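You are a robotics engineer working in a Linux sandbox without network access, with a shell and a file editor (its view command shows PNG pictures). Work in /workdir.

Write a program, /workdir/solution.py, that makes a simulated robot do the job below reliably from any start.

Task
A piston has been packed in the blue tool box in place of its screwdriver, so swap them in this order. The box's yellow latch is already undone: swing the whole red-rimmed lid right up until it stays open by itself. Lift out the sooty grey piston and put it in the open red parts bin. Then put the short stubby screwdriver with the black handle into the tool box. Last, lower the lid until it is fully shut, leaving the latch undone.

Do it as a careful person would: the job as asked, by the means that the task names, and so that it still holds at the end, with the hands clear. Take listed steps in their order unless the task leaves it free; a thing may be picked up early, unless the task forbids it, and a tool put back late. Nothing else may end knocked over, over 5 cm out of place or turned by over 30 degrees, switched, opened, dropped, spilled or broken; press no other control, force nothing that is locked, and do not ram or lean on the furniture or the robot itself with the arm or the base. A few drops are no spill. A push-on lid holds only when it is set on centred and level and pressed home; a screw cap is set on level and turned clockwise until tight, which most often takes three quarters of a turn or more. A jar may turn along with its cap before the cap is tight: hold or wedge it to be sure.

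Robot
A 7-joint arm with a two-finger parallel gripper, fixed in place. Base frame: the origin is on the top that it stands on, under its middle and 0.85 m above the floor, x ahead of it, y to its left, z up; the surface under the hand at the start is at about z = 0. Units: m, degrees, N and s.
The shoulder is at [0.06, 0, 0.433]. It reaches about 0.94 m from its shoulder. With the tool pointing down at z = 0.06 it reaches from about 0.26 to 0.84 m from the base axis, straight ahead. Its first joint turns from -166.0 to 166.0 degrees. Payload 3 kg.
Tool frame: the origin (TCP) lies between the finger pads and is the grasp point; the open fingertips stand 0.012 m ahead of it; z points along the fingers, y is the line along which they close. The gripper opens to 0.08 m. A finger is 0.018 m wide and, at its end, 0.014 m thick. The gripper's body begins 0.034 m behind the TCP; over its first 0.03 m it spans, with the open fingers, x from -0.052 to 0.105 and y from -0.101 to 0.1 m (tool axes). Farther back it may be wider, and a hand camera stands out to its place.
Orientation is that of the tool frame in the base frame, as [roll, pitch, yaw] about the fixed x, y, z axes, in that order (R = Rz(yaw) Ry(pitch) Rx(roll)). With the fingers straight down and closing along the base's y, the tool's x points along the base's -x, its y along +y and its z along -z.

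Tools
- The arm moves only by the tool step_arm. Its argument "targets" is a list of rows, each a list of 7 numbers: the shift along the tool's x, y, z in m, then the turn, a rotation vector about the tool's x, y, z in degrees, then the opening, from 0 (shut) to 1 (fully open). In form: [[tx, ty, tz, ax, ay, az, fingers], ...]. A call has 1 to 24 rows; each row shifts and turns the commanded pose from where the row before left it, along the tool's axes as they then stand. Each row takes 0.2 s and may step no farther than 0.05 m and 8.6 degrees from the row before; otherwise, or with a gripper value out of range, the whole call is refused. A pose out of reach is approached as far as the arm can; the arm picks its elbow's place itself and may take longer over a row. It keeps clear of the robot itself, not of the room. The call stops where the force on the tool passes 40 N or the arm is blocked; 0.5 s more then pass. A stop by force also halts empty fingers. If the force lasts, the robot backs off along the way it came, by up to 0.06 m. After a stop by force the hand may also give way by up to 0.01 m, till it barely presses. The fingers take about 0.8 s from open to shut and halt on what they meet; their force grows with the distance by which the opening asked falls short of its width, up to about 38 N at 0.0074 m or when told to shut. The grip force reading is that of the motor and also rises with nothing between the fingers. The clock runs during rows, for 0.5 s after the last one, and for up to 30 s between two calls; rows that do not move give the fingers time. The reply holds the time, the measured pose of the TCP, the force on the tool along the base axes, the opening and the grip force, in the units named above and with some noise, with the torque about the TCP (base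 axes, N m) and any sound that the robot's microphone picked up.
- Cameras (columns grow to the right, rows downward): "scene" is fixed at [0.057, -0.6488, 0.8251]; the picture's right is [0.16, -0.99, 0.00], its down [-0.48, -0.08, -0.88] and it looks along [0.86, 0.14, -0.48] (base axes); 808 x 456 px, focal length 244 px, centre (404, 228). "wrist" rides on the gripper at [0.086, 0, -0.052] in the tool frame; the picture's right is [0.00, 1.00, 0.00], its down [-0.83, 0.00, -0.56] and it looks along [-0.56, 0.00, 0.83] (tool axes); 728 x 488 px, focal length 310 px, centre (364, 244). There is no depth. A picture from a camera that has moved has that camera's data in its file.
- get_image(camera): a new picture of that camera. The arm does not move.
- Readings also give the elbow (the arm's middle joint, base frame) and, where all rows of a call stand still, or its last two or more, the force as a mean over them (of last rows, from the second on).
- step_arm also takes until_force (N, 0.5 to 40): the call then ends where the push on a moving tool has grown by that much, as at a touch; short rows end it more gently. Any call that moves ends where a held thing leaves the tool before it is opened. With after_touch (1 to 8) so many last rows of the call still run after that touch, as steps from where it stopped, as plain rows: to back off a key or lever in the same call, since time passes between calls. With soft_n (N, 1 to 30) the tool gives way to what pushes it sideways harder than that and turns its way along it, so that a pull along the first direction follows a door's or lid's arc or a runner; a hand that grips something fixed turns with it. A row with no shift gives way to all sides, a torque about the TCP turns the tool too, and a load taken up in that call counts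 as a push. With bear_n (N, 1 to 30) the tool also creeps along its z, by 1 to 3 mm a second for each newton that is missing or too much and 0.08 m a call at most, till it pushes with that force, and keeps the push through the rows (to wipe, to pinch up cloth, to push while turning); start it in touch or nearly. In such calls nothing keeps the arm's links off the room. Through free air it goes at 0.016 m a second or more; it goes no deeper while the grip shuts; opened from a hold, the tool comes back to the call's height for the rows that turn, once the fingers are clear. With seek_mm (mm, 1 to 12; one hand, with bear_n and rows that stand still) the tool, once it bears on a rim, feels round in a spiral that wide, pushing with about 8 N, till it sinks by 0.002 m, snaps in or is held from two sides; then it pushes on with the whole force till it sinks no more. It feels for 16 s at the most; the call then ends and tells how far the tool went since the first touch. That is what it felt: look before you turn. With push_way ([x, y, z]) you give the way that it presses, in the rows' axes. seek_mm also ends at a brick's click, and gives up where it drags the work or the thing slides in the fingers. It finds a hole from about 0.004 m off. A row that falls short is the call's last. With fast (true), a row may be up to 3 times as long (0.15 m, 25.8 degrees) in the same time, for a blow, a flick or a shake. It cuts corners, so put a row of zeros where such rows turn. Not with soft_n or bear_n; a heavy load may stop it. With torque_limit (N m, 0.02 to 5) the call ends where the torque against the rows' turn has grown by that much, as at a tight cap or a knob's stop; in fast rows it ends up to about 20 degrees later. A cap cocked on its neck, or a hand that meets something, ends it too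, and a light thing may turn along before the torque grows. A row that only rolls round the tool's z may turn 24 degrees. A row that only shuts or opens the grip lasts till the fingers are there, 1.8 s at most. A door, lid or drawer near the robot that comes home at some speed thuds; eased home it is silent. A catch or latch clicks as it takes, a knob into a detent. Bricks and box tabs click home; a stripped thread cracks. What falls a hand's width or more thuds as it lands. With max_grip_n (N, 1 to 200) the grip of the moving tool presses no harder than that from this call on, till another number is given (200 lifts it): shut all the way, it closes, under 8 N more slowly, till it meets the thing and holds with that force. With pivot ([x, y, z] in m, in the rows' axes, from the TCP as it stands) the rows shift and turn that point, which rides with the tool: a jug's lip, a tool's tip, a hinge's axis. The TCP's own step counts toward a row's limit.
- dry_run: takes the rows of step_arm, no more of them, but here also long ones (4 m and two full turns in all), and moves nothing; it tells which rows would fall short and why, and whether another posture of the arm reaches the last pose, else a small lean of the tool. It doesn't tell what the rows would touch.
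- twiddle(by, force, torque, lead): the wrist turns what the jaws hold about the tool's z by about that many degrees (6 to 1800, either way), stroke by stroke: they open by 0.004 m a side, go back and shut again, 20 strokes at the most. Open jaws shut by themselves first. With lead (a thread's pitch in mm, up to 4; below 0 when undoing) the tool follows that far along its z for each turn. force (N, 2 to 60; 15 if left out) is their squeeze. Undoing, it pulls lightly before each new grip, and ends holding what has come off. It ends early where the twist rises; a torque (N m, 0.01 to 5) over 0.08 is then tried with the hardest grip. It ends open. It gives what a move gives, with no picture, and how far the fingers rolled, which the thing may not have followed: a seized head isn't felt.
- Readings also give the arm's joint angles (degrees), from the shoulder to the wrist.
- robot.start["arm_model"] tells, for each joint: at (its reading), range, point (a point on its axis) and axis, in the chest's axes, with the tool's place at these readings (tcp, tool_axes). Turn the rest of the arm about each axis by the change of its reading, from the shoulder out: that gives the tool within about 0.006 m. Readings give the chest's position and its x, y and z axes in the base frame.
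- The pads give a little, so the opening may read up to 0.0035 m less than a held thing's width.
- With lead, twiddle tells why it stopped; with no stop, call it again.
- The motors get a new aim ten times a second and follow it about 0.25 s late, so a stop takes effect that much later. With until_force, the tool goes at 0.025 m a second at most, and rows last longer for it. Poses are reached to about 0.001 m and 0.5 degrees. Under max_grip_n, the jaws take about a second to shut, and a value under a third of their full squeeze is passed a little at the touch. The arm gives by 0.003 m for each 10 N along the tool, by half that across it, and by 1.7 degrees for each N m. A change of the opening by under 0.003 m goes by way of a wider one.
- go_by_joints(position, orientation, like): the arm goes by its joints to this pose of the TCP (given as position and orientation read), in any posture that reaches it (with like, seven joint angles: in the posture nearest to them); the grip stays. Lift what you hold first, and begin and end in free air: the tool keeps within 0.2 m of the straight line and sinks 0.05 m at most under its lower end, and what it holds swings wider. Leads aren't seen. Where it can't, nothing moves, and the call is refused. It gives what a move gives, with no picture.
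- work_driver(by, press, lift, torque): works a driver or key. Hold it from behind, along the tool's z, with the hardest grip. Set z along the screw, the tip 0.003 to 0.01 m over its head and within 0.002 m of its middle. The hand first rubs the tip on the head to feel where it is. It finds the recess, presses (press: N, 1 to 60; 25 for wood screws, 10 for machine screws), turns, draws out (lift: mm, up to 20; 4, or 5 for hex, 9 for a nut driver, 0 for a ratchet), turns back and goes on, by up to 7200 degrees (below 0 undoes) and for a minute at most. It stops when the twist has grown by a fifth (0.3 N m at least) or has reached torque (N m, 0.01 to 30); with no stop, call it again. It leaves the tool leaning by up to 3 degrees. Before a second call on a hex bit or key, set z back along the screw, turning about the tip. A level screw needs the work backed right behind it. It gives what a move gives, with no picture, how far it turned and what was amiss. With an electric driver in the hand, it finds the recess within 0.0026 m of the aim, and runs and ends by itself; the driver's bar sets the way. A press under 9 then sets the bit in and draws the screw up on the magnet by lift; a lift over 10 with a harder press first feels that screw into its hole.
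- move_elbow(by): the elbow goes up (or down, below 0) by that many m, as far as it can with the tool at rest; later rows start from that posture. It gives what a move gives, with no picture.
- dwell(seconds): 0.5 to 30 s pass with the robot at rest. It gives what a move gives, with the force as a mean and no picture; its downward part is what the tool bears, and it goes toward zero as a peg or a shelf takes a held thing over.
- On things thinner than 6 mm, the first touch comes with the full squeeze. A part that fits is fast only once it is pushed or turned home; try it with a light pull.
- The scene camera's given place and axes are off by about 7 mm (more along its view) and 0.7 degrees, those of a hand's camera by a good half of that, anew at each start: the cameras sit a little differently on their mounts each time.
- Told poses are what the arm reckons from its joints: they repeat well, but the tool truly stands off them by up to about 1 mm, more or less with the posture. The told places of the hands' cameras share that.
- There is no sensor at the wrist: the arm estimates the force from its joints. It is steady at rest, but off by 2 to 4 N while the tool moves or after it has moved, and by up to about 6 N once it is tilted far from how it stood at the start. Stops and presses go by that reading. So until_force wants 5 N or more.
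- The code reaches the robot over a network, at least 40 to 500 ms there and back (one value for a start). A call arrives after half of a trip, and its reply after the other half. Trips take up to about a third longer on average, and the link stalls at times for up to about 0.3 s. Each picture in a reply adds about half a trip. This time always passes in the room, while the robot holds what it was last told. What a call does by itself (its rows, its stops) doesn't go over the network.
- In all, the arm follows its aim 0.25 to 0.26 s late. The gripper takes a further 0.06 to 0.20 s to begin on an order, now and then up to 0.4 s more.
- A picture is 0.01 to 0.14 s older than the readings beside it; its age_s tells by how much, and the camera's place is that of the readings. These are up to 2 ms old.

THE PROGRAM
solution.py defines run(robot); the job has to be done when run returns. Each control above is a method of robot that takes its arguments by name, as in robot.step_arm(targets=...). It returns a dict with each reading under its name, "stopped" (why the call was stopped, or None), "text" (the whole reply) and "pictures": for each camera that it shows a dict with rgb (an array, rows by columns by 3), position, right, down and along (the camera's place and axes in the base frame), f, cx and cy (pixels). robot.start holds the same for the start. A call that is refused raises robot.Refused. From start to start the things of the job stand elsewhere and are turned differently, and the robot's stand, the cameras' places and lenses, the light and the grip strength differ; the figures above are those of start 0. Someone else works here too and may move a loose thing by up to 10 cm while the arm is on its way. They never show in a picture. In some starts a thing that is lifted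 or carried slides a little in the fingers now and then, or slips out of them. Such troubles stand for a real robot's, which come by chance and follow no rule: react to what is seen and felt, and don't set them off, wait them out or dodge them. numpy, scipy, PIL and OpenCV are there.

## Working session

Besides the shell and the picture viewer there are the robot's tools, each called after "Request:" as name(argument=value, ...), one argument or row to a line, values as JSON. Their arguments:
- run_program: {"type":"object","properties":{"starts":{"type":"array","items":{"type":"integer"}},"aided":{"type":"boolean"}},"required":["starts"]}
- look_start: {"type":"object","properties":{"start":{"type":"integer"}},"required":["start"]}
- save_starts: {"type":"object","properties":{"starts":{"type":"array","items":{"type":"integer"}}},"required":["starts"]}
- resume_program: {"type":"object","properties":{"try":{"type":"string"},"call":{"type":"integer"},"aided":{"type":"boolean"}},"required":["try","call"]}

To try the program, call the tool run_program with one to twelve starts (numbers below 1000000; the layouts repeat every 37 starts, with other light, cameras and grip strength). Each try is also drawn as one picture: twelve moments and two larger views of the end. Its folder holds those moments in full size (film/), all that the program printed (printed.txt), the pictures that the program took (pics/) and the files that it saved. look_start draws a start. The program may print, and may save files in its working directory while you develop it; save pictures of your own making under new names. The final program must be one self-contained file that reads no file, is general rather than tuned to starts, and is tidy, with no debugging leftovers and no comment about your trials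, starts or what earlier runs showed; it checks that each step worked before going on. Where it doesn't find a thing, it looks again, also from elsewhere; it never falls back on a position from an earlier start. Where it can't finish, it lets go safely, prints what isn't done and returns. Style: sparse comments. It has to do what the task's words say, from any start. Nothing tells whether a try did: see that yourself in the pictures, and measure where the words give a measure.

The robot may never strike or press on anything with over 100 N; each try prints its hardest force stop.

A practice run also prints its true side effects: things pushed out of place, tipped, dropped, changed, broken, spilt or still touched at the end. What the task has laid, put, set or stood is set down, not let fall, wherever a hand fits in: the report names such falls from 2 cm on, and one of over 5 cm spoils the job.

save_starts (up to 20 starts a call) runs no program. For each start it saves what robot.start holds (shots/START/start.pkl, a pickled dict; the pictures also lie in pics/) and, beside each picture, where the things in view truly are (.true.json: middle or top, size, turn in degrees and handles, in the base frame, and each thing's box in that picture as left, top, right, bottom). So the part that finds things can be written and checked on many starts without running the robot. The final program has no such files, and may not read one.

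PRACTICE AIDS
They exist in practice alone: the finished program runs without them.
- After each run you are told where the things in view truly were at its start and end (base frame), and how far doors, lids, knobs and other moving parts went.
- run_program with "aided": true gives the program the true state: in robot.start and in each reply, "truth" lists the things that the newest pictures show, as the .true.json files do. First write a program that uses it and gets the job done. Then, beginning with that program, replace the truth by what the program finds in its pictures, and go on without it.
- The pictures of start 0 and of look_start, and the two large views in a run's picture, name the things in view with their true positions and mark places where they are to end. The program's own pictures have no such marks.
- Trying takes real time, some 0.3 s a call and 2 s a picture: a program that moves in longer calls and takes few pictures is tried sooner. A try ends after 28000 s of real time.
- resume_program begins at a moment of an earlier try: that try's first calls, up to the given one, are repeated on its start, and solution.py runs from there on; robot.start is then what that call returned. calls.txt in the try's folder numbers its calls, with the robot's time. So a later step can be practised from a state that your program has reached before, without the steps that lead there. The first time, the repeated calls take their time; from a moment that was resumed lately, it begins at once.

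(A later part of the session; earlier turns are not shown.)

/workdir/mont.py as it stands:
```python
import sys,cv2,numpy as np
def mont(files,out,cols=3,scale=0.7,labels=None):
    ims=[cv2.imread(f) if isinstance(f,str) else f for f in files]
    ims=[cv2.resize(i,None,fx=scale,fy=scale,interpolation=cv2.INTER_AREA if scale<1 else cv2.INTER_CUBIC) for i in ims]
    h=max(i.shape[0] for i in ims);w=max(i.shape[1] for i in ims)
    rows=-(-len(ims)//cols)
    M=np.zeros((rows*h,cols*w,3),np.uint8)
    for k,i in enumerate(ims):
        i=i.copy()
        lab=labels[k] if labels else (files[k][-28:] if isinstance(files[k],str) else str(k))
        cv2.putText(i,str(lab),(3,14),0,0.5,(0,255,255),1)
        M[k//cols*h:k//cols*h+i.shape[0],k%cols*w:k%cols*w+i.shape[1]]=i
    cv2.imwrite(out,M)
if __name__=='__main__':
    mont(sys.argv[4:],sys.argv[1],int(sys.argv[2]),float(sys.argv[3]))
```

Request:
run_program(
  starts=[299,300,301,302,303,304,305,306,307,308,309,310],
)

```text
start 299: the program ran to its end; ended at 221 s after 99 calls; force stops 0; side effects: none; picture: runs/079_start299/film.png
truly, at the start (base frame, m): tool box lid middle [0.55, 0.004, 0.096], turned to -0.0 degrees (shut 0.0, open 100.0); stubby screwdriver middle [0.798, -0.068, 0.017], turned 113.0 degrees; clear organiser cover middle [0.551, 0.004, 0.118], turned to -0.0 degrees (shut 0.0, open 85.0); left red clip middle [0.574, -0.066, 0.104], turned to -0.0 degrees (shut 0.0, open 80.0); yellow latch middle [0.529, -0.093, 0.102], turned to 79.8 degrees (shut 0.0, open 80.0); right red clip middle [0.624, -0.066, 0.104], turned to -0.0 degrees (shut 0.0, open 80.0); blue tool box middle [0.55, 0.0, 0.044], turned 0.0 degrees; new air filter middle [0.45, 0.15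, 0.027], turned 4.0 degrees; open grease tin middle [0.59, 0.16, 0.018], turned 0.0 degrees
truly, at the end (base frame, m): tool box lid middle [0.55, 0.007, 0.096], turned to -0.0 degrees (shut 0.0, open 100.0); sooty piston middle [0.676, 0.253, 0.028], turned -90.0 degrees; parts bin top [0.72, 0.27, 0.004], turned 0.0 degrees; clear organiser cover middle [0.552, 0.007, 0.118], turned to -0.0 degrees (shut 0.0, open 85.0); left red clip middle [0.575, -0.063, 0.104], turned to -0.0 degrees (shut 0.0, open 80.0); yellow latch middle [0.53, -0.09, 0.102], turned to 79.8 degrees (shut 0.0, open 80.0); right red clip middle [0.625, -0.063, 0.104], turned to -0.0 degrees (shut 0.0, open 80.0); blue tool box middle [0.55, 0.003, 0.044], turned 0.0 degrees; open grease tin middle [0.59, 0.16, 0.018], turned 0.0 degrees; new air filter middle [0.45, 0.15, 0.027], turned 4.0 degrees; measuring jug middle [0.47, 0.3, 0.073], turned 20.0 degrees; new spark plug middle [0.28, 0.16, 0.044], turned 0.0 degrees; parts bin middle [0.72, 0.27, 0.063], turned 0.0 degrees; spark plug stand middle [0.28, 0.16, 0.011], turned 0.0 degrees
truly, parts that move: tool box lid turns from 0 (shut) to 100 (open) degrees: -0 at the start, -0 to 100 on the way, -0 at the end; clear organiser cover turns from 0 (shut) to 85 (open) degrees: -0 at the start, -0 to 0.4 on the way, -0 at the end; left red clip turns from 0 (shut) to 80 (open) degrees: -0 at the start, -0 to -0 on the way, -0 at the end; yellow latch turns from 0 (shut) to 80 (open) degrees: 79.8 at the start, 79.5 to 80 on the way, 79.8 at the end; right red clip turns from 0 (shut) to 80 (open) degrees: -0 at the start, -0 to -0 on the way, -0 at the end; degreaser bottle trigger turns from 0 (shut) to 20 (open) degrees: -0 at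 the start, -0 to -0 on the way, -0 at the end; kitchen scale tare button slides from 0 (shut) to 2 (open) mm: -0 at the start, -0 to -0 on the way, -0 at the end

start 300: the program ran to its end; ended at 390 s after 151 calls; force stops 0; side effects: none; picture: runs/079_start300/film.png
truly, at the start (base frame, m): tool box lid middle [0.55, 0.004, 0.096], turned to -0.0 degrees (shut 0.0, open 100.0); stubby screwdriver middle [0.869, -0.099, 0.017], turned 150.0 degrees; yellow latch middle [0.529, -0.093, 0.102], turned to 79.8 degrees (shut 0.0, open 80.0); left red clip middle [0.574, -0.066, 0.104], turned to -0.0 degrees (shut 0.0, open 80.0); clear organiser cover middle [0.551, 0.004, 0.118], turned to -0.0 degrees (shut 0.0, open 85.0); right red clip middle [0.624, -0.066, 0.104], turned to -0.0 degrees (shut 0.0, open 80.0); blue tool box middle [0.55, 0.0, 0.044], turned 0.0 degrees
truly, at the end (base frame, m): tool box lid middle [0.546, 0.004, 0.096], turned to -0.0 degrees (shut 0.0, open 100.0); sooty piston middle [0.831, 0.163, 0.028], turned 136.0 degrees; clear organiser cover middle [0.547, 0.004, 0.118], turned to -0.0 degrees (shut 0.0, open 85.0); left red clip middle [0.57, -0.065, 0.104], turned to -0.0 degrees (shut 0.0, open 80.0); yellow latch middle [0.525, -0.093, 0.102], turned to 79.5 degrees (shut 0.0, open 80.0); right red clip middle [0.62, -0.065, 0.104], turned to 0.0 degrees (shut 0.0, open 80.0); blue tool box middle [0.546, 0.0, 0.044], turned 0.0 degrees; new air filter middle [0.45, 0.15, 0.027], turned 4.0 degrees; open grease tin middle [0.59, 0.16, 0.018], turned 0.0 degrees; parts bin middle [0.82, 0.119, 0.063], turned -158.0 degrees; measuring jug middle [0.47, 0.3, 0.073], turned 20.0 degrees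; new spark plug middle [0.28, 0.16, 0.044], turned 0.0 degrees; spark plug stand middle [0.28, 0.16, 0.011], turned 0.0 degrees
truly, parts that move: tool box lid turns from 0 (shut) to 100 (open) degrees: -0 at the start, -0 to 100 on the way, -0 at the end; yellow latch turns from 0 (shut) to 80 (open) degrees: 79.8 at the start, 79.2 to 80 on the way, 79.5 at the end; left red clip turns from 0 (shut) to 80 (open) degrees: -0 at the start, -0 to -0 on the way, -0 at the end; clear organiser cover turns from 0 (shut) to 85 (open) degrees: -0 at the start, -0 to 0.4 on the way, -0 at the end; right red clip turns from 0 (shut) to 80 (open) degrees: -0 at the start, -0 to -0 on the way, 0 at the end; kitchen scale tare button slides from 0 (shut) to 2 (open) mm: -0 at the start, -0 to -0 on the way, -0 at the end

start 301: the program ran to its end; ended at 293 s after 135 calls; force stops 0; side effects: none; picture: runs/079_start301/film.png
truly, at the start (base frame, m): tool box lid middle [0.45, 0.004, 0.096], turned to -0.0 degrees (shut 0.0, open 100.0); parts bin top [0.753, 0.176, 0.004], turned -93.0 degrees; stubby screwdriver middle [0.884, 0.018, 0.017], turned 45.0 degrees; clear organiser cover middle [0.451, 0.004, 0.118], turned to -0.0 degrees (shut 0.0, open 85.0); left red clip middle [0.474, -0.066, 0.104], turned to -0.0 degrees (shut 0.0, open 80.0); right red clip middle [0.524, -0.066, 0.104], turned to -0.0 degrees (shut 0.0, open 80.0); yellow latch middle [0.429, -0.093, 0.102], turned to 79.8 degrees (shut 0.0, open 80.0); blue tool box middle [0.45, 0.0, 0.044], turned 0.0 degrees; open grease tin middle [0.49, 0.16, 0.018], turned 0.0 degrees; new air filter middle [0.35, 0.15, 0.027], turned 4.0 degrees
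truly, at the end (base frame, m): tool box lid middle [0.447, 0.001, 0.096], turned to -0.0 degrees (shut 0.0, open 100.0); sooty piston middle [0.745, 0.21, 0.028], turned 171.0 degrees; clear organiser cover middle [0.448, 0.001, 0.118], turned to -0.0 degrees (shut 0.0, open 85.0); left red clip middle [0.471, -0.068, 0.104], turned to -0.0 degrees (shut 0.0, open 80.0); yellow latch middle [0.426, -0.095, 0.101], turned to 78.3 degrees (shut 0.0, open 80.0); right red clip middle [0.521, -0.069, 0.104], turned to -0.0 degrees (shut 0.0, open 80.0); blue tool box middle [0.447, -0.002, 0.044], turned -1.0 degrees; new air filter middle [0.35, 0.15, 0.027], turned 4.0 degrees; open grease tin middle [0.49, 0.16, 0.018], turned 0.0 degrees; measuring jug middle [0.37, 0.3, 0.073], turned 20.0 degrees; new spark plug middle [0.18, 0.16, 0.044], turned 0.0 degrees; spark plug stand middle [0.18, 0.16, 0.011], turned 0.0 degrees
truly, parts that move: tool box lid turns from 0 (shut) to 100 (open) degrees: -0 at the start, -0 to 100 on the way, -0 at the end; clear organiser cover turns from 0 (shut) to 85 (open) degrees: -0 at the start, -0 to 0.4 on the way, -0 at the end; left red clip turns from 0 (shut) to 80 (open) degrees: -0 at the start, -0 to -0 on the way, -0 at the end; right red clip turns from 0 (shut) to 80 (open) degrees: -0 at the start, -0 to -0 on the way, -0 at the end; yellow latch turns from 0 (shut) to 80 (open) degrees: 79.8 at the start, 76.1 to 79.8 on the way, 78.3 at the end; degreaser bottle trigger turns from 0 (shut) to 20 (open) degrees: -0 at the start, -0 to -0 on the way, -0 at the end; kitchen scale tare button slides from 0 (shut) to 2 (open) mm: -0 at the start, -0 to -0 on the way, -0 at the end

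start 302: the program ran to its end; ended at 710 s after 258 calls; force stops 0; side effects: none; picture: runs/079_start302/film.png
truly, at the start (base frame, m): tool box lid middle [0.45, 0.004, 0.096], turned to -0.0 degrees (shut 0.0, open 100.0); parts bin top [0.682, 0.171, 0.004], turned -85.0 degrees; stubby screwdriver middle [0.826, 0.036, 0.017], turned 169.0 degrees; lid middle [0.49, 0.51, 0.216], turned 10.0 degrees; third right small-parts cabinet drawer middle [0.095, 0.545, 0.522], slid to 0.0 (shut 0.0, open 0.125); second right small-parts cabinet drawer middle [0.095, 0.545, 0.595], slid to 0.0 (shut 0.0, open 0.125); motor oil bottle middle [0.49, 0.51, 0.112], turned 10.0 degrees; measuring jug middle [0.37, 0.3, 0.073], turned 20.0 degrees; ultrasonic bath plug middle [0.15, 0.618, 0.16], turned 0.0 degrees; kitchen scale tare button middle [0.305, 0.404, 0.019], slid to -0.0 (shut 0.0, open 0.002)
truly, at the end (base frame, m): tool box lid middle [0.445, 0.002, 0.096], turned to -0.0 degrees (shut 0.0, open 100.0); clear organiser cover middle [0.446, 0.001, 0.118], turned to -0.0 degrees (shut 0.0, open 85.0); left red clip middle [0.467, -0.068, 0.104], turned to 0.0 degrees (shut 0.0, open 80.0); yellow latch middle [0.422, -0.095, 0.102], turned to 79.6 degrees (shut 0.0, open 80.0); right red clip middle [0.517, -0.069, 0.104], turned to 0.0 degrees (shut 0.0, open 80.0); blue tool box middle [0.444, -0.002, 0.044], turned -1.0 degrees; new air filter middle [0.35, 0.15, 0.027], turned 4.0 degrees; open grease tin middle [0.49, 0.16, 0.018], turned 0.0 degrees; measuring jug middle [0.37, 0.3, 0.073], turned 20.0 degrees; parts bin middle [0.682, 0.172, 0.063], turned -85.0 degrees; new spark plug middle [0.18, 0.16, 0.044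], turned 0.0 degrees; spark plug stand middle [0.18, 0.16, 0.011], turned 0.0 degrees
truly, parts that move: tool box lid turns from 0 (shut) to 100 (open) degrees: -0 at the start, -0 to 100 on the way, -0 at the end; third right small-parts cabinet drawer slides from 0 (shut) to 125 (open) mm: 0 at the start, 0 to 0 on the way, 0 at the end; second right small-parts cabinet drawer slides from 0 (shut) to 125 (open) mm: 0 at the start, 0 to 0 on the way, 0 at the end; kitchen scale tare button slides from 0 (shut) to 2 (open) mm: -0 at the start, -0 to -0 on the way, -0 at the end; clear organiser cover turns from 0 (shut) to 85 (open) degrees: -0 at the start, -0 to 0.4 on the way, -0 at the end; left red clip turns from 0 (shut) to 80 (open) degrees: -0 at the start, -0 to -0 on the way, 0 at the end; yellow latch turns from 0 (shut) to 80 (open) degrees: 79.8 at the start, 78.5 to 80 on the way, 79.6 at the end; right red clip turns from 0 (shut) to 80 (open) degrees: -0 at the start, -0 to -0 on the way, 0 at the end

start 303: the program ran to its end; ended at 242 s after 101 calls; force stops 0; side effects: none; picture: runs/079_start303/film.png
truly, at the start (base frame, m): tool box lid middle [0.55, 0.004, 0.096], turned to -0.0 degrees (shut 0.0, open 100.0); stubby screwdriver middle [0.785, -0.015, 0.017], turned -93.0 degrees; yellow latch middle [0.529, -0.093, 0.102], turned to 79.8 degrees (shut 0.0, open 80.0); clear organiser cover middle [0.551, 0.004, 0.118], turned to -0.0 degrees (shut 0.0, open 85.0); left red clip middle [0.574, -0.066, 0.104], turned to -0.0 degrees (shut 0.0, open 80.0); right red clip middle [0.624, -0.066, 0.104], turned to -0.0 degrees (shut 0.0, open 80.0); blue tool box middle [0.55, 0.0, 0.044], turned 0.0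 degrees; new air filter middle [0.45, 0.15, 0.027], turned 4.0 degrees
truly, at the end (base frame, m): tool box lid middle [0.547, 0.008, 0.096], turned to -0.0 degrees (shut 0.0, open 100.0); clear organiser cover middle [0.549, 0.008, 0.118], turned to -0.0 degrees (shut 0.0, open 85.0); left red clip middle [0.571, -0.061, 0.104], turned to -0.0 degrees (shut 0.0, open 80.0); yellow latch middle [0.526, -0.088, 0.102], turned to 79.7 degrees (shut 0.0, open 80.0); right red clip middle [0.621, -0.062, 0.104], turned to -0.0 degrees (shut 0.0, open 80.0); blue tool box middle [0.547, 0.004, 0.044], turned 0.0 degrees; new air filter middle [0.45, 0.15, 0.027], turned 4.0 degrees; open grease tin middle [0.59, 0.16, 0.018], turned 0.0 degrees; measuring jug middle [0.47, 0.3, 0.073], turned 20.0 degrees; new spark plug middle [0.28, 0.16, 0.044], turned 0.0 degrees; spark plug stand middle [0.28, 0.16, 0.011], turned 0.0 degrees; parts bin middle [0.85, 0.173, 0.063], turned -4.0 degrees
truly, parts that move: tool box lid turns from 0 (shut) to 100 (open) degrees: -0 at the start, -0 to 100 on the way, -0 at the end; yellow latch turns from 0 (shut) to 80 (open) degrees: 79.8 at the start, 79.7 to 80 on the way, 79.7 at the end; clear organiser cover turns from 0 (shut) to 85 (open) degrees: -0 at the start, -0 to 0.4 on the way, -0 at the end; left red clip turns from 0 (shut) to 80 (open) degrees: -0 at the start, -0 to -0 on the way, -0 at the end; right red clip turns from 0 (shut) to 80 (open) degrees: -0 at the start, -0 to -0 on the way, -0 at the end; kitchen scale tare button slides from 0 (shut) to 2 (open) mm: -0 at the start, -0 to -0 on the way, -0 at the end

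start 304: the program ran to its end; ended at 245 s after 106 calls; force stops 0; side effects: none; picture: runs/079_start304/film.png
truly, at the start (base frame, m): tool box lid middle [0.55, 0.004, 0.096], turned to -0.0 degrees (shut 0.0, open 100.0); stubby screwdriver middle [0.727, -0.08, 0.017], turned 131.0 degrees; clear organiser cover middle [0.551, 0.004, 0.118], turned to -0.0 degrees (shut 0.0, open 85.0); left red clip middle [0.574, -0.066, 0.104], turned to -0.0 degrees (shut 0.0, open 80.0); yellow latch middle [0.529, -0.093, 0.102], turned to 79.8 degrees (shut 0.0, open 80.0); right red clip middle [0.624, -0.066, 0.104], turned to -0.0 degrees (shut 0.0, open 80.0); blue tool box middle [0.55, 0.0, 0.044], turned 0.0 degrees; new air filter middle [0.45, 0.15, 0.027], turned 4.0 degrees; open grease tin middle [0.59, 0.16, 0.018], turned 0.0 degrees; measuring jug middle [0.47, 0.3, 0.073], turned 20.0 degrees; degreaser bottle trigger middle [0.241, 0.29, 0.18], turned to -0.0 degrees (shut 0.0, open 20.0)
truly, at the end (base frame, m): tool box lid middle [0.549, 0.007, 0.096], turned to -0.0 degrees (shut 0.0, open 100.0); sooty piston middle [0.872, 0.193, 0.028], turned -75.0 degrees; clear organiser cover middle [0.55, 0.007, 0.118], turned to -0.0 degrees (shut 0.0, open 85.0); left red clip middle [0.574, -0.063, 0.104], turned to -0.0 degrees (shut 0.0, open 80.0); yellow latch middle [0.529, -0.09, 0.102], turned to 79.6 degrees (shut 0.0, open 80.0); right red clip middle [0.624, -0.062, 0.104], turned to -0.0 degrees (shut 0.0, open 80.0); blue tool box middle [0.549, 0.003, 0.044], turned 0.0 degrees; new air filter middle [0.45, 0.15, 0.027], turned 4.0 degrees; open grease tin middle [0.59, 0.16, 0.018], turned 0.0 degrees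; measuring jug middle [0.47, 0.3, 0.073], turned 20.0 degrees; new spark plug middle [0.28, 0.16, 0.044], turned 0.0 degrees; spark plug stand middle [0.28, 0.16, 0.011], turned 0.0 degrees
truly, parts that move: tool box lid turns from 0 (shut) to 100 (open) degrees: -0 at the start, -0 to 100 on the way, -0 at the end; clear organiser cover turns from 0 (shut) to 85 (open) degrees: -0 at the start, -0 to 0.4 on the way, -0 at the end; left red clip turns from 0 (shut) to 80 (open) degrees: -0 at the start, -0 to -0 on the way, -0 at the end; yellow latch turns from 0 (shut) to 80 (open) degrees: 79.8 at the start, 79.5 to 80 on the way, 79.6 at the end; right red clip turns from 0 (shut) to 80 (open) degrees: -0 at the start, -0 to -0 on the way, -0 at the end; degreaser bottle trigger turns from 0 (shut) to 20 (open) degrees: -0 at the start, -0 to -0 on the way, -0 at the end; kitchen scale tare button slides from 0 (shut) to 2 (open) mm: -0 at the start, -0 to -0 on the way, -0 at the end

start 305: the program ran to its end; ended at 284 s after 129 calls; force stops 0; side effects: none; picture: runs/079_start305/film.png
truly, at the start (base frame, m): tool box lid middle [0.45, 0.004, 0.096], turned to -0.0 degrees (shut 0.0, open 100.0); stubby screwdriver middle [0.886, 0.009, 0.017], turned 33.0 degrees; yellow latch middle [0.429, -0.093, 0.102], turned to 79.8 degrees (shut 0.0, open 80.0); left red clip middle [0.474, -0.066, 0.104], turned to -0.0 degrees (shut 0.0, open 80.0); right red clip middle [0.524, -0.066, 0.104], turned to -0.0 degrees (shut 0.0, open 80.0); clear organiser cover middle [0.451, 0.004, 0.118], turned to -0.0 degrees (shut 0.0, open 85.0)
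truly, at the end (base frame, m): tool box lid middle [0.452, 0.001, 0.096], turned to -0.0 degrees (shut 0.0, open 100.0); sooty piston middle [0.68, 0.333, 0.028], turned 79.0 degrees; clear organiser cover middle [0.454, 0.001, 0.118], turned to -0.0 degrees (shut 0.0, open 85.0); left red clip middle [0.476, -0.069, 0.104], turned to 0.0 degrees (shut 0.0, open 80.0); yellow latch middle [0.431, -0.096, 0.102], turned to 79.5 degrees (shut 0.0, open 80.0); right red clip middle [0.526, -0.069, 0.104], turned to 0.0 degrees (shut 0.0, open 80.0); blue tool box middle [0.452, -0.003, 0.044], turned 0.0 degrees; open grease tin middle [0.49, 0.16, 0.018], turned 0.0 degrees; new air filter middle [0.35, 0.15, 0.027], turned 4.0 degrees; measuring jug middle [0.37, 0.3, 0.073], turned 20.0 degrees; new spark plug middle [0.18, 0.16, 0.044], turned 0.0 degrees; spark plug stand middle [0.18, 0.16, 0.011], turned 0.0 degrees; parts bin middle [0.634, 0.305, 0.063], turned 176.0 degrees
truly, parts that move: tool box lid turns from 0 (shut) to 100 (open) degrees: -0 at the start, -0 to 100 on the way, -0 at the end; yellow latch turns from 0 (shut) to 80 (open) degrees: 79.8 at the start, 77.2 to 79.8 on the way, 79.5 at the end; left red clip turns from 0 (shut) to 80 (open) degrees: -0 at the start, -0 to -0 on the way, 0 at the end; right red clip turns from 0 (shut) to 80 (open) degrees: -0 at the start, -0 to -0 on the way, 0 at the end; clear organiser cover turns from 0 (shut) to 85 (open) degrees: -0 at the start, -0 to 0.4 on the way, -0 at the end; kitchen scale tare button slides from 0 (shut) to 2 (open) mm: -0 at the start, -0 to -0 on the way, -0 at the end

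start 306: the program ran to its end; ended at 343 s after 137 calls; force stops 0; side effects: none; picture: runs/079_start306/film.png
truly, at the start (base frame, m): tool box lid middle [0.45, 0.004, 0.096], turned to -0.0 degrees (shut 0.0, open 100.0); parts bin top [0.705, 0.219, 0.004], turned -118.0 degrees; stubby screwdriver middle [0.869, -0.001, 0.017], turned 110.0 degrees; lid middle [0.49, 0.51, 0.216], turned 10.0 degrees; measuring jug middle [0.37, 0.3, 0.073], turned 20.0 degrees; motor oil bottle middle [0.49, 0.51, 0.112], turned 10.0 degrees; clear organiser cover middle [0.451, 0.004, 0.118], turned to -0.0 degrees (shut 0.0, open 85.0)
truly, at the end (base frame, m): tool box lid middle [0.445, 0.001, 0.096], turned to -0.0 degrees (shut 0.0, open 100.0); sooty piston middle [0.679, 0.278, 0.028], turned 180.0 degrees; clear organiser cover middle [0.447, 0.001, 0.118], turned to -0.0 degrees (shut 0.0, open 85.0); left red clip middle [0.469, -0.068, 0.104], turned to -0.0 degrees (shut 0.0, open 80.0); yellow latch middle [0.423, -0.095, 0.102], turned to 79.3 degrees (shut 0.0, open 80.0); right red clip middle [0.519, -0.069, 0.104], turned to -0.0 degrees (shut 0.0, open 80.0); blue tool box middle [0.445, -0.002, 0.044], turned -1.0 degrees; new air filter middle [0.35, 0.15, 0.027], turned 4.0 degrees; open grease tin middle [0.49, 0.16, 0.018], turned 0.0 degrees; measuring jug middle [0.37, 0.3, 0.073], turned 20.0 degrees; new spark plug middle [0.18, 0.16, 0.044], turned 0.0 degrees; spark plug stand middle [0.18, 0.16, 0.011], turned 0.0 degrees; parts bin middle [0.705, 0.219, 0.063], turned -118.0 degrees
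truly, parts that move: tool box lid turns from 0 (shut) to 100 (open) degrees: -0 at the start, -0 to 100 on the way, -0 at the end; clear organiser cover turns from 0 (shut) to 85 (open) degrees: -0 at the start, -0 to 0.4 on the way, -0 at the end; left red clip turns from 0 (shut) to 80 (open) degrees: -0 at the start, -0 to -0 on the way, -0 at the end; right red clip turns from 0 (shut) to 80 (open) degrees: -0 at the start, -0 to -0 on the way, -0 at the end; yellow latch turns from 0 (shut) to 80 (open) degrees: 79.8 at the start, 77.1 to 79.8 on the way, 79.3 at the end; kitchen scale tare button slides from 0 (shut) to 2 (open) mm: -0 at the start, -0 to -0 on the way, -0 at the end

start 307: the program ran to its end; ended at 344 s after 137 calls; force stops 0; side effects: none; picture: runs/079_start307/film.png
truly, at the start (base frame, m): tool box lid middle [0.45, 0.004, 0.096], turned to -0.0 degrees (shut 0.0, open 100.0); stubby screwdriver middle [0.854, -0.044, 0.017], turned -155.0 degrees; yellow latch middle [0.429, -0.093, 0.102], turned to 79.8 degrees (shut 0.0, open 80.0); left red clip middle [0.474, -0.066, 0.104], turned to -0.0 degrees (shut 0.0, open 80.0); right red clip middle [0.524, -0.066, 0.104], turned to -0.0 degrees (shut 0.0, open 80.0); clear organiser cover middle [0.451, 0.004, 0.118], turned to -0.0 degrees (shut 0.0, open 85.0); blue tool box middle [0.45, 0.0, 0.044], turned 0.0 degrees
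truly, at the end (base frame, m): tool box lid middle [0.448, 0.0, 0.096], turned to -0.0 degrees (shut 0.0, open 100.0); clear organiser cover middle [0.449, 0.0, 0.118], turned to -0.0 degrees (shut 0.0, open 85.0); left red clip middle [0.471, -0.069, 0.104], turned to 0.0 degrees (shut 0.0, open 80.0); yellow latch middle [0.426, -0.096, 0.102], turned to 78.6 degrees (shut 0.0, open 80.0); right red clip middle [0.521, -0.07, 0.104], turned to 0.0 degrees (shut 0.0, open 80.0); blue tool box middle [0.448, -0.003, 0.044], turned -1.0 degrees; new air filter middle [0.35, 0.15, 0.027], turned 4.0 degrees; open grease tin middle [0.49, 0.16, 0.018], turned 0.0 degrees; measuring jug middle [0.37, 0.3, 0.073], turned 20.0 degrees; new spark plug middle [0.18, 0.16, 0.044], turned 0.0 degrees; parts bin middle [0.726, 0.146, 0.063], turned 17.0 degrees; spark plug stand middle [0.18, 0.16, 0.011], turned 0.0 degrees
truly, parts that move: tool box lid turns from 0 (shut) to 100 (open) degrees: -0 at the start, -0 to 100 on the way, -0 at the end; yellow latch turns from 0 (shut) to 80 (open) degrees: 79.8 at the start, 76 to 79.8 on the way, 78.6 at the end; left red clip turns from 0 (shut) to 80 (open) degrees: -0 at the start, -0 to -0 on the way, 0 at the end; right red clip turns from 0 (shut) to 80 (open) degrees: -0 at the start, -0 to -0 on the way, 0 at the end; clear organiser cover turns from 0 (shut) to 85 (open) degrees: -0 at the start, -0 to 0.4 on the way, -0 at the end; kitchen scale tare button slides from 0 (shut) to 2 (open) mm: -0 at the start, -0 to -0 on the way, -0 at the end

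start 308: the program ran to its end; ended at 428 s after 167 calls; force stops 0; side effects: none; picture: runs/079_start308/film.png
truly, at the start (base frame, m): tool box lid middle [0.55, 0.004, 0.096], turned to -0.0 degrees (shut 0.0, open 100.0); stubby screwdriver middle [0.891, -0.061, 0.017], turned 141.0 degrees; yellow latch middle [0.529, -0.093, 0.102], turned to 79.8 degrees (shut 0.0, open 80.0); left red clip middle [0.574, -0.066, 0.104], turned to -0.0 degrees (shut 0.0, open 80.0); clear organiser cover middle [0.551, 0.004, 0.118], turned to -0.0 degrees (shut 0.0, open 85.0); right red clip middle [0.624, -0.066, 0.104], turned to -0.0 degrees (shut 0.0, open 80.0)
truly, at the end (base frame, m): tool box lid middle [0.548, 0.009, 0.096], turned to -0.0 degrees (shut 0.0, open 100.0); sooty piston middle [0.866, 0.132, 0.028], turned -2.0 degrees; parts bin top [0.847, 0.138, 0.004], turned 93.0 degrees; clear organiser cover middle [0.55, 0.009, 0.118], turned to -0.0 degrees (shut 0.0, open 85.0); left red clip middle [0.572, -0.061, 0.104], turned to -0.0 degrees (shut 0.0, open 80.0); yellow latch middle [0.527, -0.087, 0.102], turned to 79.2 degrees (shut 0.0, open 80.0); right red clip middle [0.622, -0.061, 0.104], turned to -0.0 degrees (shut 0.0, open 80.0); blue tool box middle [0.548, 0.005, 0.044], turned -1.0 degrees; new air filter middle [0.45, 0.15, 0.027], turned 4.0 degrees; open grease tin middle [0.59, 0.16, 0.018], turned 0.0 degrees; measuring jug middle [0.47, 0.3, 0.073], turned 20.0 degrees; new spark plug middle [0.28, 0.16, 0.044], turned 0.0 degrees; parts bin middle [0.847, 0.138, 0.063], turned 93.0 degrees; spark plug stand middle [0.28, 0.16, 0.011], turned 0.0 degrees; degreaser bottle trigger middle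 [0.241, 0.29, 0.18], turned to -0.0 degrees (shut 0.0, open 20.0)
truly, parts that move: tool box lid turns from 0 (shut) to 100 (open) degrees: -0 at the start, -0 to 100 on the way, -0 at the end; yellow latch turns from 0 (shut) to 80 (open) degrees: 79.8 at the start, 79.2 to 80 on the way, 79.2 at the end; left red clip turns from 0 (shut) to 80 (open) degrees: -0 at the start, -0 to -0 on the way, -0 at the end; clear organiser cover turns from 0 (shut) to 85 (open) degrees: -0 at the start, -0 to 0.4 on the way, -0 at the end; right red clip turns from 0 (shut) to 80 (open) degrees: -0 at the start, -0 to -0 on the way, -0 at the end; degreaser bottle trigger turns from 0 (shut) to 20 (open) degrees: -0 at the start, -0 to -0 on the way, -0 at the end

start 309: the program ran to its end; ended at 324 s after 145 calls; force stops 0; side effects: none; picture: runs/079_start309/film.png
truly, at the start (base frame, m): tool box lid middle [0.45, 0.004, 0.096], turned to -0.0 degrees (shut 0.0, open 100.0); measuring jug middle [0.37, 0.3, 0.073], turned 20.0 degrees; degreaser bottle middle [0.17, 0.3, 0.112], turned 20.0 degrees; lid middle [0.49, 0.51, 0.216], turned 10.0 degrees; new air filter middle [0.35, 0.15, 0.027], turned 4.0 degrees; bottom right small-parts cabinet drawer middle [0.096, 0.545, 0.449], slid to 0.0 (shut 0.0, open 0.125); new spark plug middle [0.18, 0.16, 0.044], turned 0.0 degrees; clear organiser cover middle [0.451, 0.004, 0.118], turned to -0.0 degrees (shut 0.0, open 85.0); kitchen scale tare button middle [0.305, 0.404, 0.019], slid to -0.0 (shut 0.0, open 0.002); third right small-parts cabinet drawer middle [0.096, 0.545, 0.522], slid to 0.0 (shut 0.0, open 0.125); spark plug stand middle [0.18, 0.16, 0.011], turned 0.0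 degrees; open grease tin middle [0.49, 0.16, 0.018], turned 0.0 degrees; motor oil bottle middle [0.49, 0.51, 0.112], turned 10.0 degrees; bottom third small-parts cabinet drawer middle [-0.001, 0.545, 0.449], slid to 0.0 (shut 0.0, open 0.125); kitchen scale middle [0.25, 0.49, 0.009], turned 0.0 degrees; blue tool box middle [0.45, 0.0, 0.044], turned 0.0 degrees
truly, at the end (base frame, m): tool box lid middle [0.448, 0.001, 0.096], turned to -0.0 degrees (shut 0.0, open 100.0); clear organiser cover middle [0.45, 0.001, 0.118], turned to -0.0 degrees (shut 0.0, open 85.0); left red clip middle [0.472, -0.068, 0.104], turned to 0.0 degrees (shut 0.0, open 80.0); yellow latch middle [0.427, -0.095, 0.102], turned to 79.4 degrees (shut 0.0, open 80.0); right red clip middle [0.522, -0.069, 0.104], turned to 0.0 degrees (shut 0.0, open 80.0); blue tool box middle [0.448, -0.002, 0.044], turned -1.0 degrees; new air filter middle [0.35, 0.15, 0.027], turned 4.0 degrees; open grease tin middle [0.49, 0.16, 0.018], turned 0.0 degrees; measuring jug middle [0.37, 0.3, 0.073], turned 20.0 degrees; parts bin middle [0.658, 0.225, 0.063], turned -173.0 degrees; new spark plug middle [0.18, 0.16, 0.044], turned 0.0 degrees; spark plug stand middle [0.18, 0.16, 0.011], turned 0.0 degrees
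truly, parts that move: tool box lid turns from 0 (shut) to 100 (open) degrees: -0 at the start, -0 to 100 on the way, -0 at the end; bottom right small-parts cabinet drawer slides from 0 (shut) to 125 (open) mm: 0 at the start, 0 to 0 on the way, 0 at the end; clear organiser cover turns from 0 (shut) to 85 (open) degrees: -0 at the start, -0 to 0.4 on the way, -0 at the end; kitchen scale tare button slides from 0 (shut) to 2 (open) mm: -0 at the start, -0 to -0 on the way, -0 at the end; third right small-parts cabinet drawer slides from 0 (shut) to 125 (open) mm: 0 at the start, 0 to 0 on the way, 0 at the end; bottom third small-parts cabinet drawer slides from 0 (shut) to 125 (open) mm: 0 at the start, 0 to 0 on the way, 0 at the end; left red clip turns from 0 (shut) to 80 (open) degrees: -0 at the start, -0 to -0 on the way, 0 at the end; yellow latch turns from 0 (shut) to 80 (open) degrees: 79.8 at the start, 78 to 79.8 on the way, 79.4 at the end

start 310: the program ran to its end; ended at 336 s after 134 calls; force stops 0; side effects: none; picture: runs/079_start310/film.png
truly, at the start (base frame, m): tool box lid middle [0.55, 0.004, 0.096], turned to -0.0 degrees (shut 0.0, open 100.0); stubby screwdriver middle [0.886, -0.013, 0.017], turned -83.0 degrees; yellow latch middle [0.529, -0.093, 0.102], turned to 79.8 degrees (shut 0.0, open 80.0); left red clip middle [0.574, -0.066, 0.104], turned to -0.0 degrees (shut 0.0, open 80.0); clear organiser cover middle [0.551, 0.004, 0.118], turned to -0.0 degrees (shut 0.0, open 85.0); right red clip middle [0.624, -0.066, 0.104], turned to -0.0 degrees (shut 0.0, open 80.0)
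truly, at the end (base frame, m): tool box lid middle [0.552, 0.01, 0.096], turned to -0.0 degrees (shut 0.0, open 100.0); sooty piston middle [0.818, 0.269, 0.028], turned -153.0 degrees; clear organiser cover middle [0.553, 0.01, 0.118], turned to -0.0 degrees (shut 0.0, open 85.0); left red clip middle [0.576, -0.059, 0.104], turned to -0.0 degrees (shut 0.0, open 80.0); yellow latch middle [0.531, -0.086, 0.102], turned to 79.8 degrees (shut 0.0, open 80.0); right red clip middle [0.626, -0.059, 0.104], turned to -0.0 degrees (shut 0.0, open 80.0); blue tool box middle [0.552, 0.007, 0.044], turned 0.0 degrees; open grease tin middle [0.59, 0.16, 0.018], turned 0.0 degrees; new air filter middle [0.45, 0.15, 0.027], turned 4.0 degrees; measuring jug middle [0.47, 0.3, 0.073], turned 20.0 degrees; new spark plug middle [0.28, 0.16, 0.044], turned 0.0 degrees; parts bin middle [0.813, 0.223, 0.063], turned 116.0 degrees; spark plug stand middle [0.28, 0.16, 0.011], turned 0.0 degrees
truly, parts that move: tool box lid turns from 0 (shut) to 100 (open) degrees: -0 at the start, -0 to 100 on the way, -0 at the end; yellow latch turns from 0 (shut) to 80 (open) degrees: 79.8 at the start, 79.7 to 80 on the way, 79.8 at the end; left red clip turns from 0 (shut) to 80 (open) degrees: -0 at the start, -0 to 0.1 on the way, -0 at the end; clear organiser cover turns from 0 (shut) to 85 (open) degrees: -0 at the start, -0 to 0.4 on the way, -0 at the end; right red clip turns from 0 (shut) to 80 (open) degrees: -0 at the start, -0 to 0.1 on the way, -0 at the end; kitchen scale tare button slides from 0 (shut) to 2 (open) mm: -0 at the start, -0 to -0 on the way, -0 at the end; degreaser bottle trigger turns from 0 (shut) to 20 (open) degrees: -0 at the start, -0 to -0 on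 the way, -0 at the end
```

```bash
cd /workdir; wc -c runs/079_*/printed.txt | head -13; cat ver.py; cat ver2.py; cat slips.py | head -30
```

```text
0 runs/079_start299/printed.txt
0 runs/079_start300/printed.txt
0 runs/079_start301/printed.txt
0 runs/079_start302/printed.txt
0 runs/079_start303/printed.txt
0 runs/079_start304/printed.txt
0 runs/079_start305/printed.txt
0 runs/079_start306/printed.txt
0 runs/079_start307/printed.txt
0 runs/079_start308/printed.txt
0 runs/079_start309/printed.txt
0 runs/079_start310/printed.txt
0 total
import sys,glob,json,re,numpy as np
from mont import mont
ds=sorted(glob.glob('runs/'+sys.argv[1]+'*'))
A=[];B=[];L=[]
for d in ds:
    fs=sorted(glob.glob(d+'/pics/*_wrist.png'))
    A.append(fs[-2]);L.append(d[-3:])
    print(d,open(d+'/printed.txt').read().strip()[:100],len(fs))
mont(A,'v/m1.png',4,.5,L)
import sys,glob,json,re,numpy as np
from mont import mont
bins={275:(.72,.27),276:(.834,.214),277:(.659,.217),278:(.72,.27),279:(.72,.27),280:(.734,.207),281:(.687,.198),282:(.76,.26),283:(.87,.145),284:(.721,.152),285:(.821,.196),286:(.72,.27)}
A=[];L=[]
for s,b in bins.items():
    d='runs/066_start%d'%s
    fs=sorted(glob.glob(d+'/pics/*_wrist.png'))[10:]
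    c=[(np.hypot(*(np.array(json.load(open(f[:-3]+'json'))['position'][:2])-b)),f) for f in fs if json.load(open(f[:-3]+'json'))['position'][2]>.33]
    f=min(c)[1]
    A+=[f,fs[-2]];L+=['%d bin'%s,'%d box'%s]
    print(s,len(fs)+10,'dwells',[l.split()[0] for l in open(d+'/calls.txt') if 'dwell' in l],open(d+'/printed.txt').read())
mont(A,'v/m1.png',6,.36,L)
import re,glob,sys
for d in sorted(glob.glob('runs/0*')):
    if not any(d[5:].startswith(p) for p in sys.argv[1:]): continue
    try: L=open(d+'/log.txt').read().split('\n')
    except: continue
    g=None;pos=None;heard='';what=''
    for i,l in enumerate(L):
        if ' pick ' in l: what=l.split()[2][:3]
        if ' gripped ' in l: g=l.split();pos=None;heard=''
        if l.startswith('position'): pos=l[10:]
        if l.startswith('heard'): heard=l[7:]
        if 'SETBACK a thing' in l:
            nxt=[m.split()[3:5] for m in L[i:] if re.match(r'\d+   grey \w+ \S+ \S+ \S+ \S+ (0\.[7-9]|1\.)',m)][:1]
            print(d[5:],what,'w',g[2],pos,heard,'->',nxt)
```

```bash
cd /workdir; sed -i 's/^bins=.*/bins={299:(.72,.27),300:(.82,.119),301:(.753,.176),302:(.682,.171),303:(.85,.173),304:(.87,.19),305:(.634,.305),306:(.705,.219),307:(.726,.146),308:(.847,.138),309:(.658,.225),310:(.813,.223)}/; s/066_start/079_start/' ver2.py; python ver2.py
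```

```text
299 19 dwells [] 
300 25 dwells ['128'] 
301 23 dwells [] 
302 42 dwells ['230'] 
303 19 dwells [] 
304 19 dwells [] 
305 22 dwells [] 
306 21 dwells ['80', '109'] 
307 21 dwells [] 
308 28 dwells ['144'] 
309 24 dwells ['117'] 
310 23 dwells ['111'] 
```

View /workdir/v/m1.png

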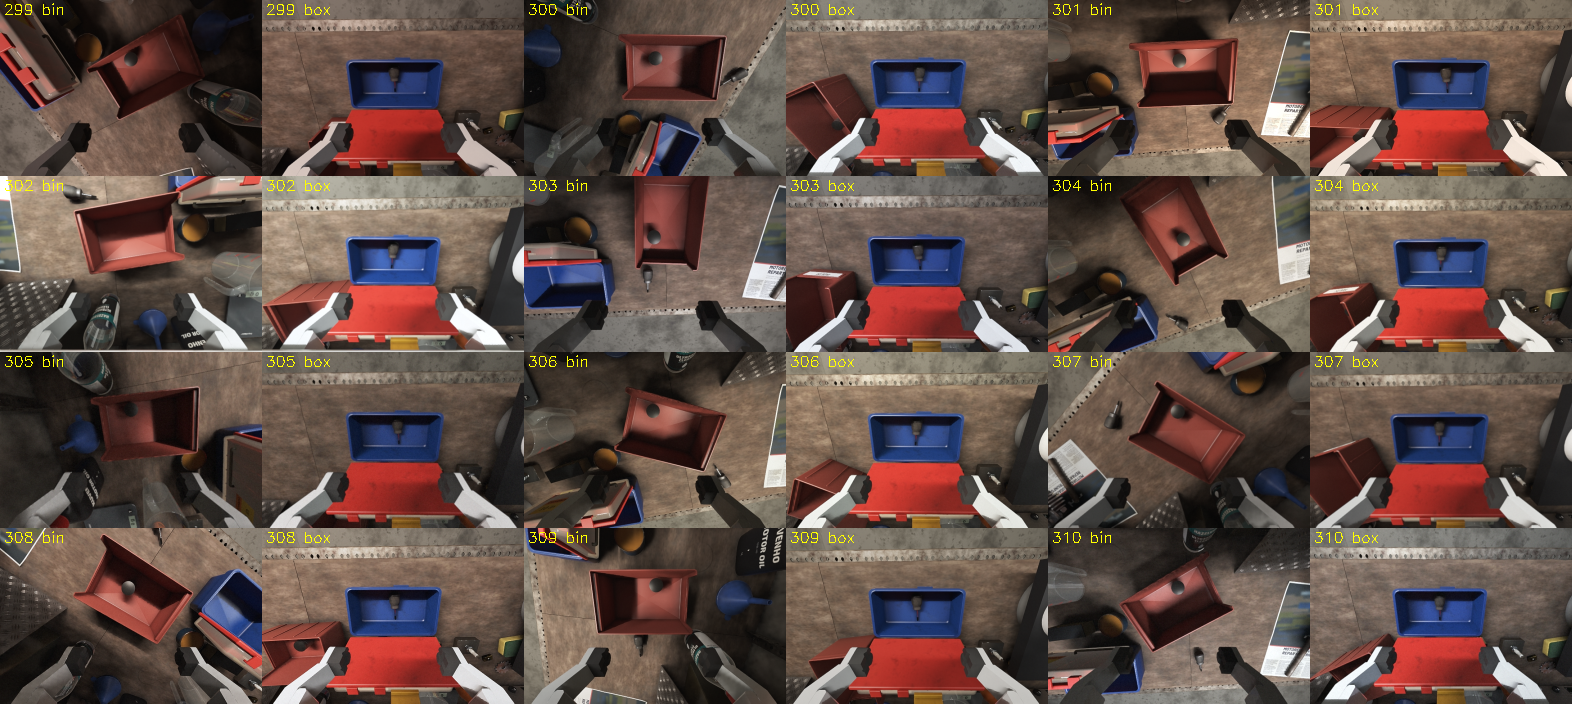

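```bash
cd /workdir; python - <<'E'
import glob
from mont import mont
fs=sorted(glob.glob('runs/079_start302/pics/*_wrist.png'))[7:]
mont(fs,'v/m1.png',7,.31,[f[-13:-10] for f in fs])
E
```

```text
(no output)
```

View /workdir/v/m1.png

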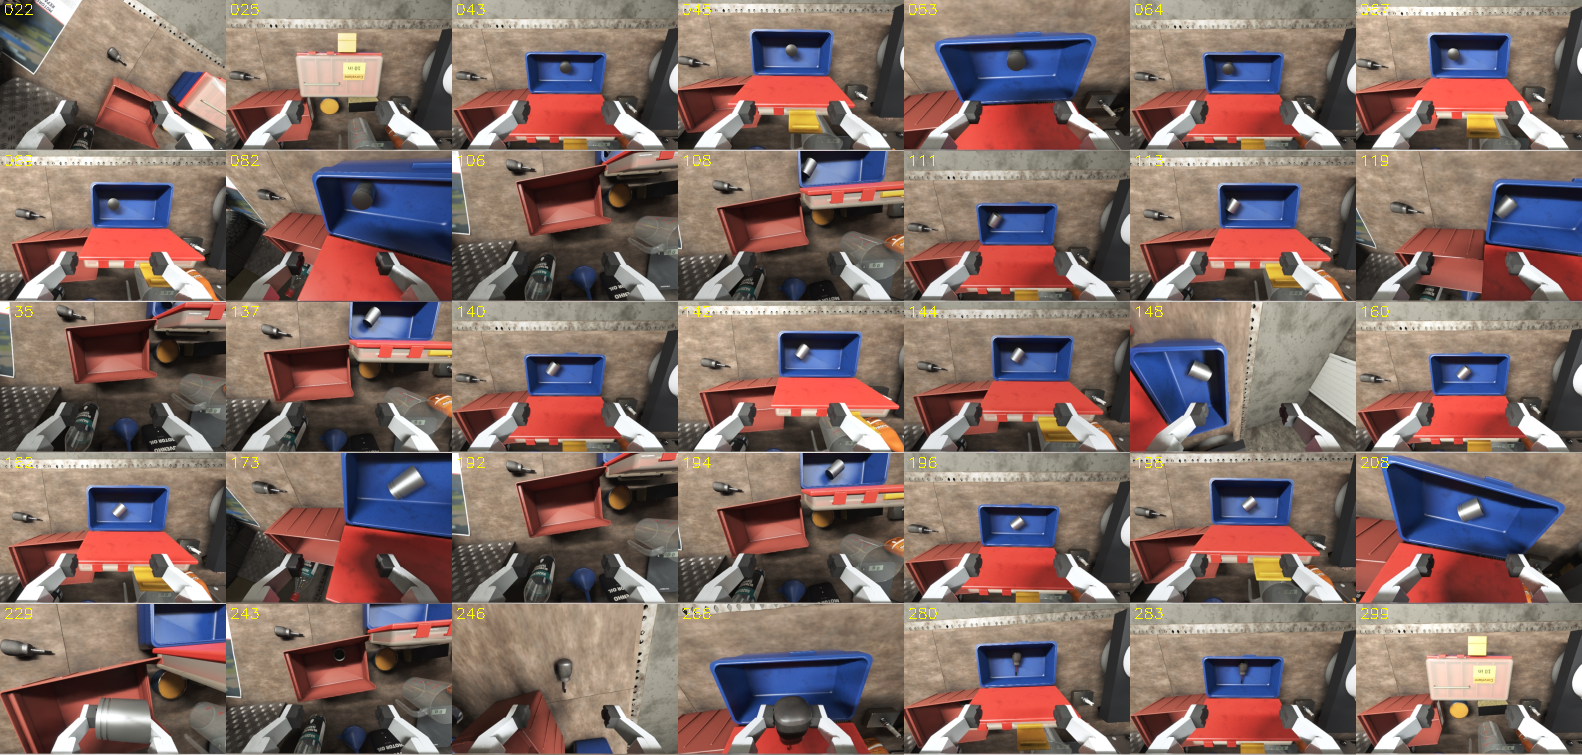

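```bash
cd /workdir; python - <<'E'
import glob
from mont import mont
A=[];L=[]
for s,a in ((300,12),(301,13),(308,13),(309,8),(310,13)):
    fs=sorted(glob.glob('runs/079_start%d/pics/*_wrist.png'%s))[a:-4]
    A+=fs;L+=['%d %s'%(s,f[-13:-10]) for f in fs]
A.append('runs/079_start302/pics/243_wrist.png');L.append('302')
mont(A,'v/m1.png',8,.28,L)
E
for r in 079_start302; do awk '{printf "%s:%s%s ", $1, substr($4,1,2), ($4=="get_image"?"("$2")\n":"")}' runs/$r/calls.txt | sed -n 11,18p; done
```

```text
 34:st 35:st 36:go 37:go 38:go 39:ge(111.2)
 40:st 41:st 42:st 43:st 44:go 45:go 46:go 47:st 48:ge(131.8)
 49:st 50:ge(134.4)
 51:st 52:ge(137.8)
 53:st 54:st 55:st 56:go 57:go 58:go 59:go 60:go 61:go 62:st 63:ge(177.8)
 64:st 65:st 66:st 67:st 68:st 69:st 70:st 71:st 72:st 73:go 74:go 75:go 76:go 77:go 78:st 79:st 80:go 81:st 82:go 83:ge(220.2)
 84:st 85:ge(223.4)
 86:st 87:ge(228.0)
```

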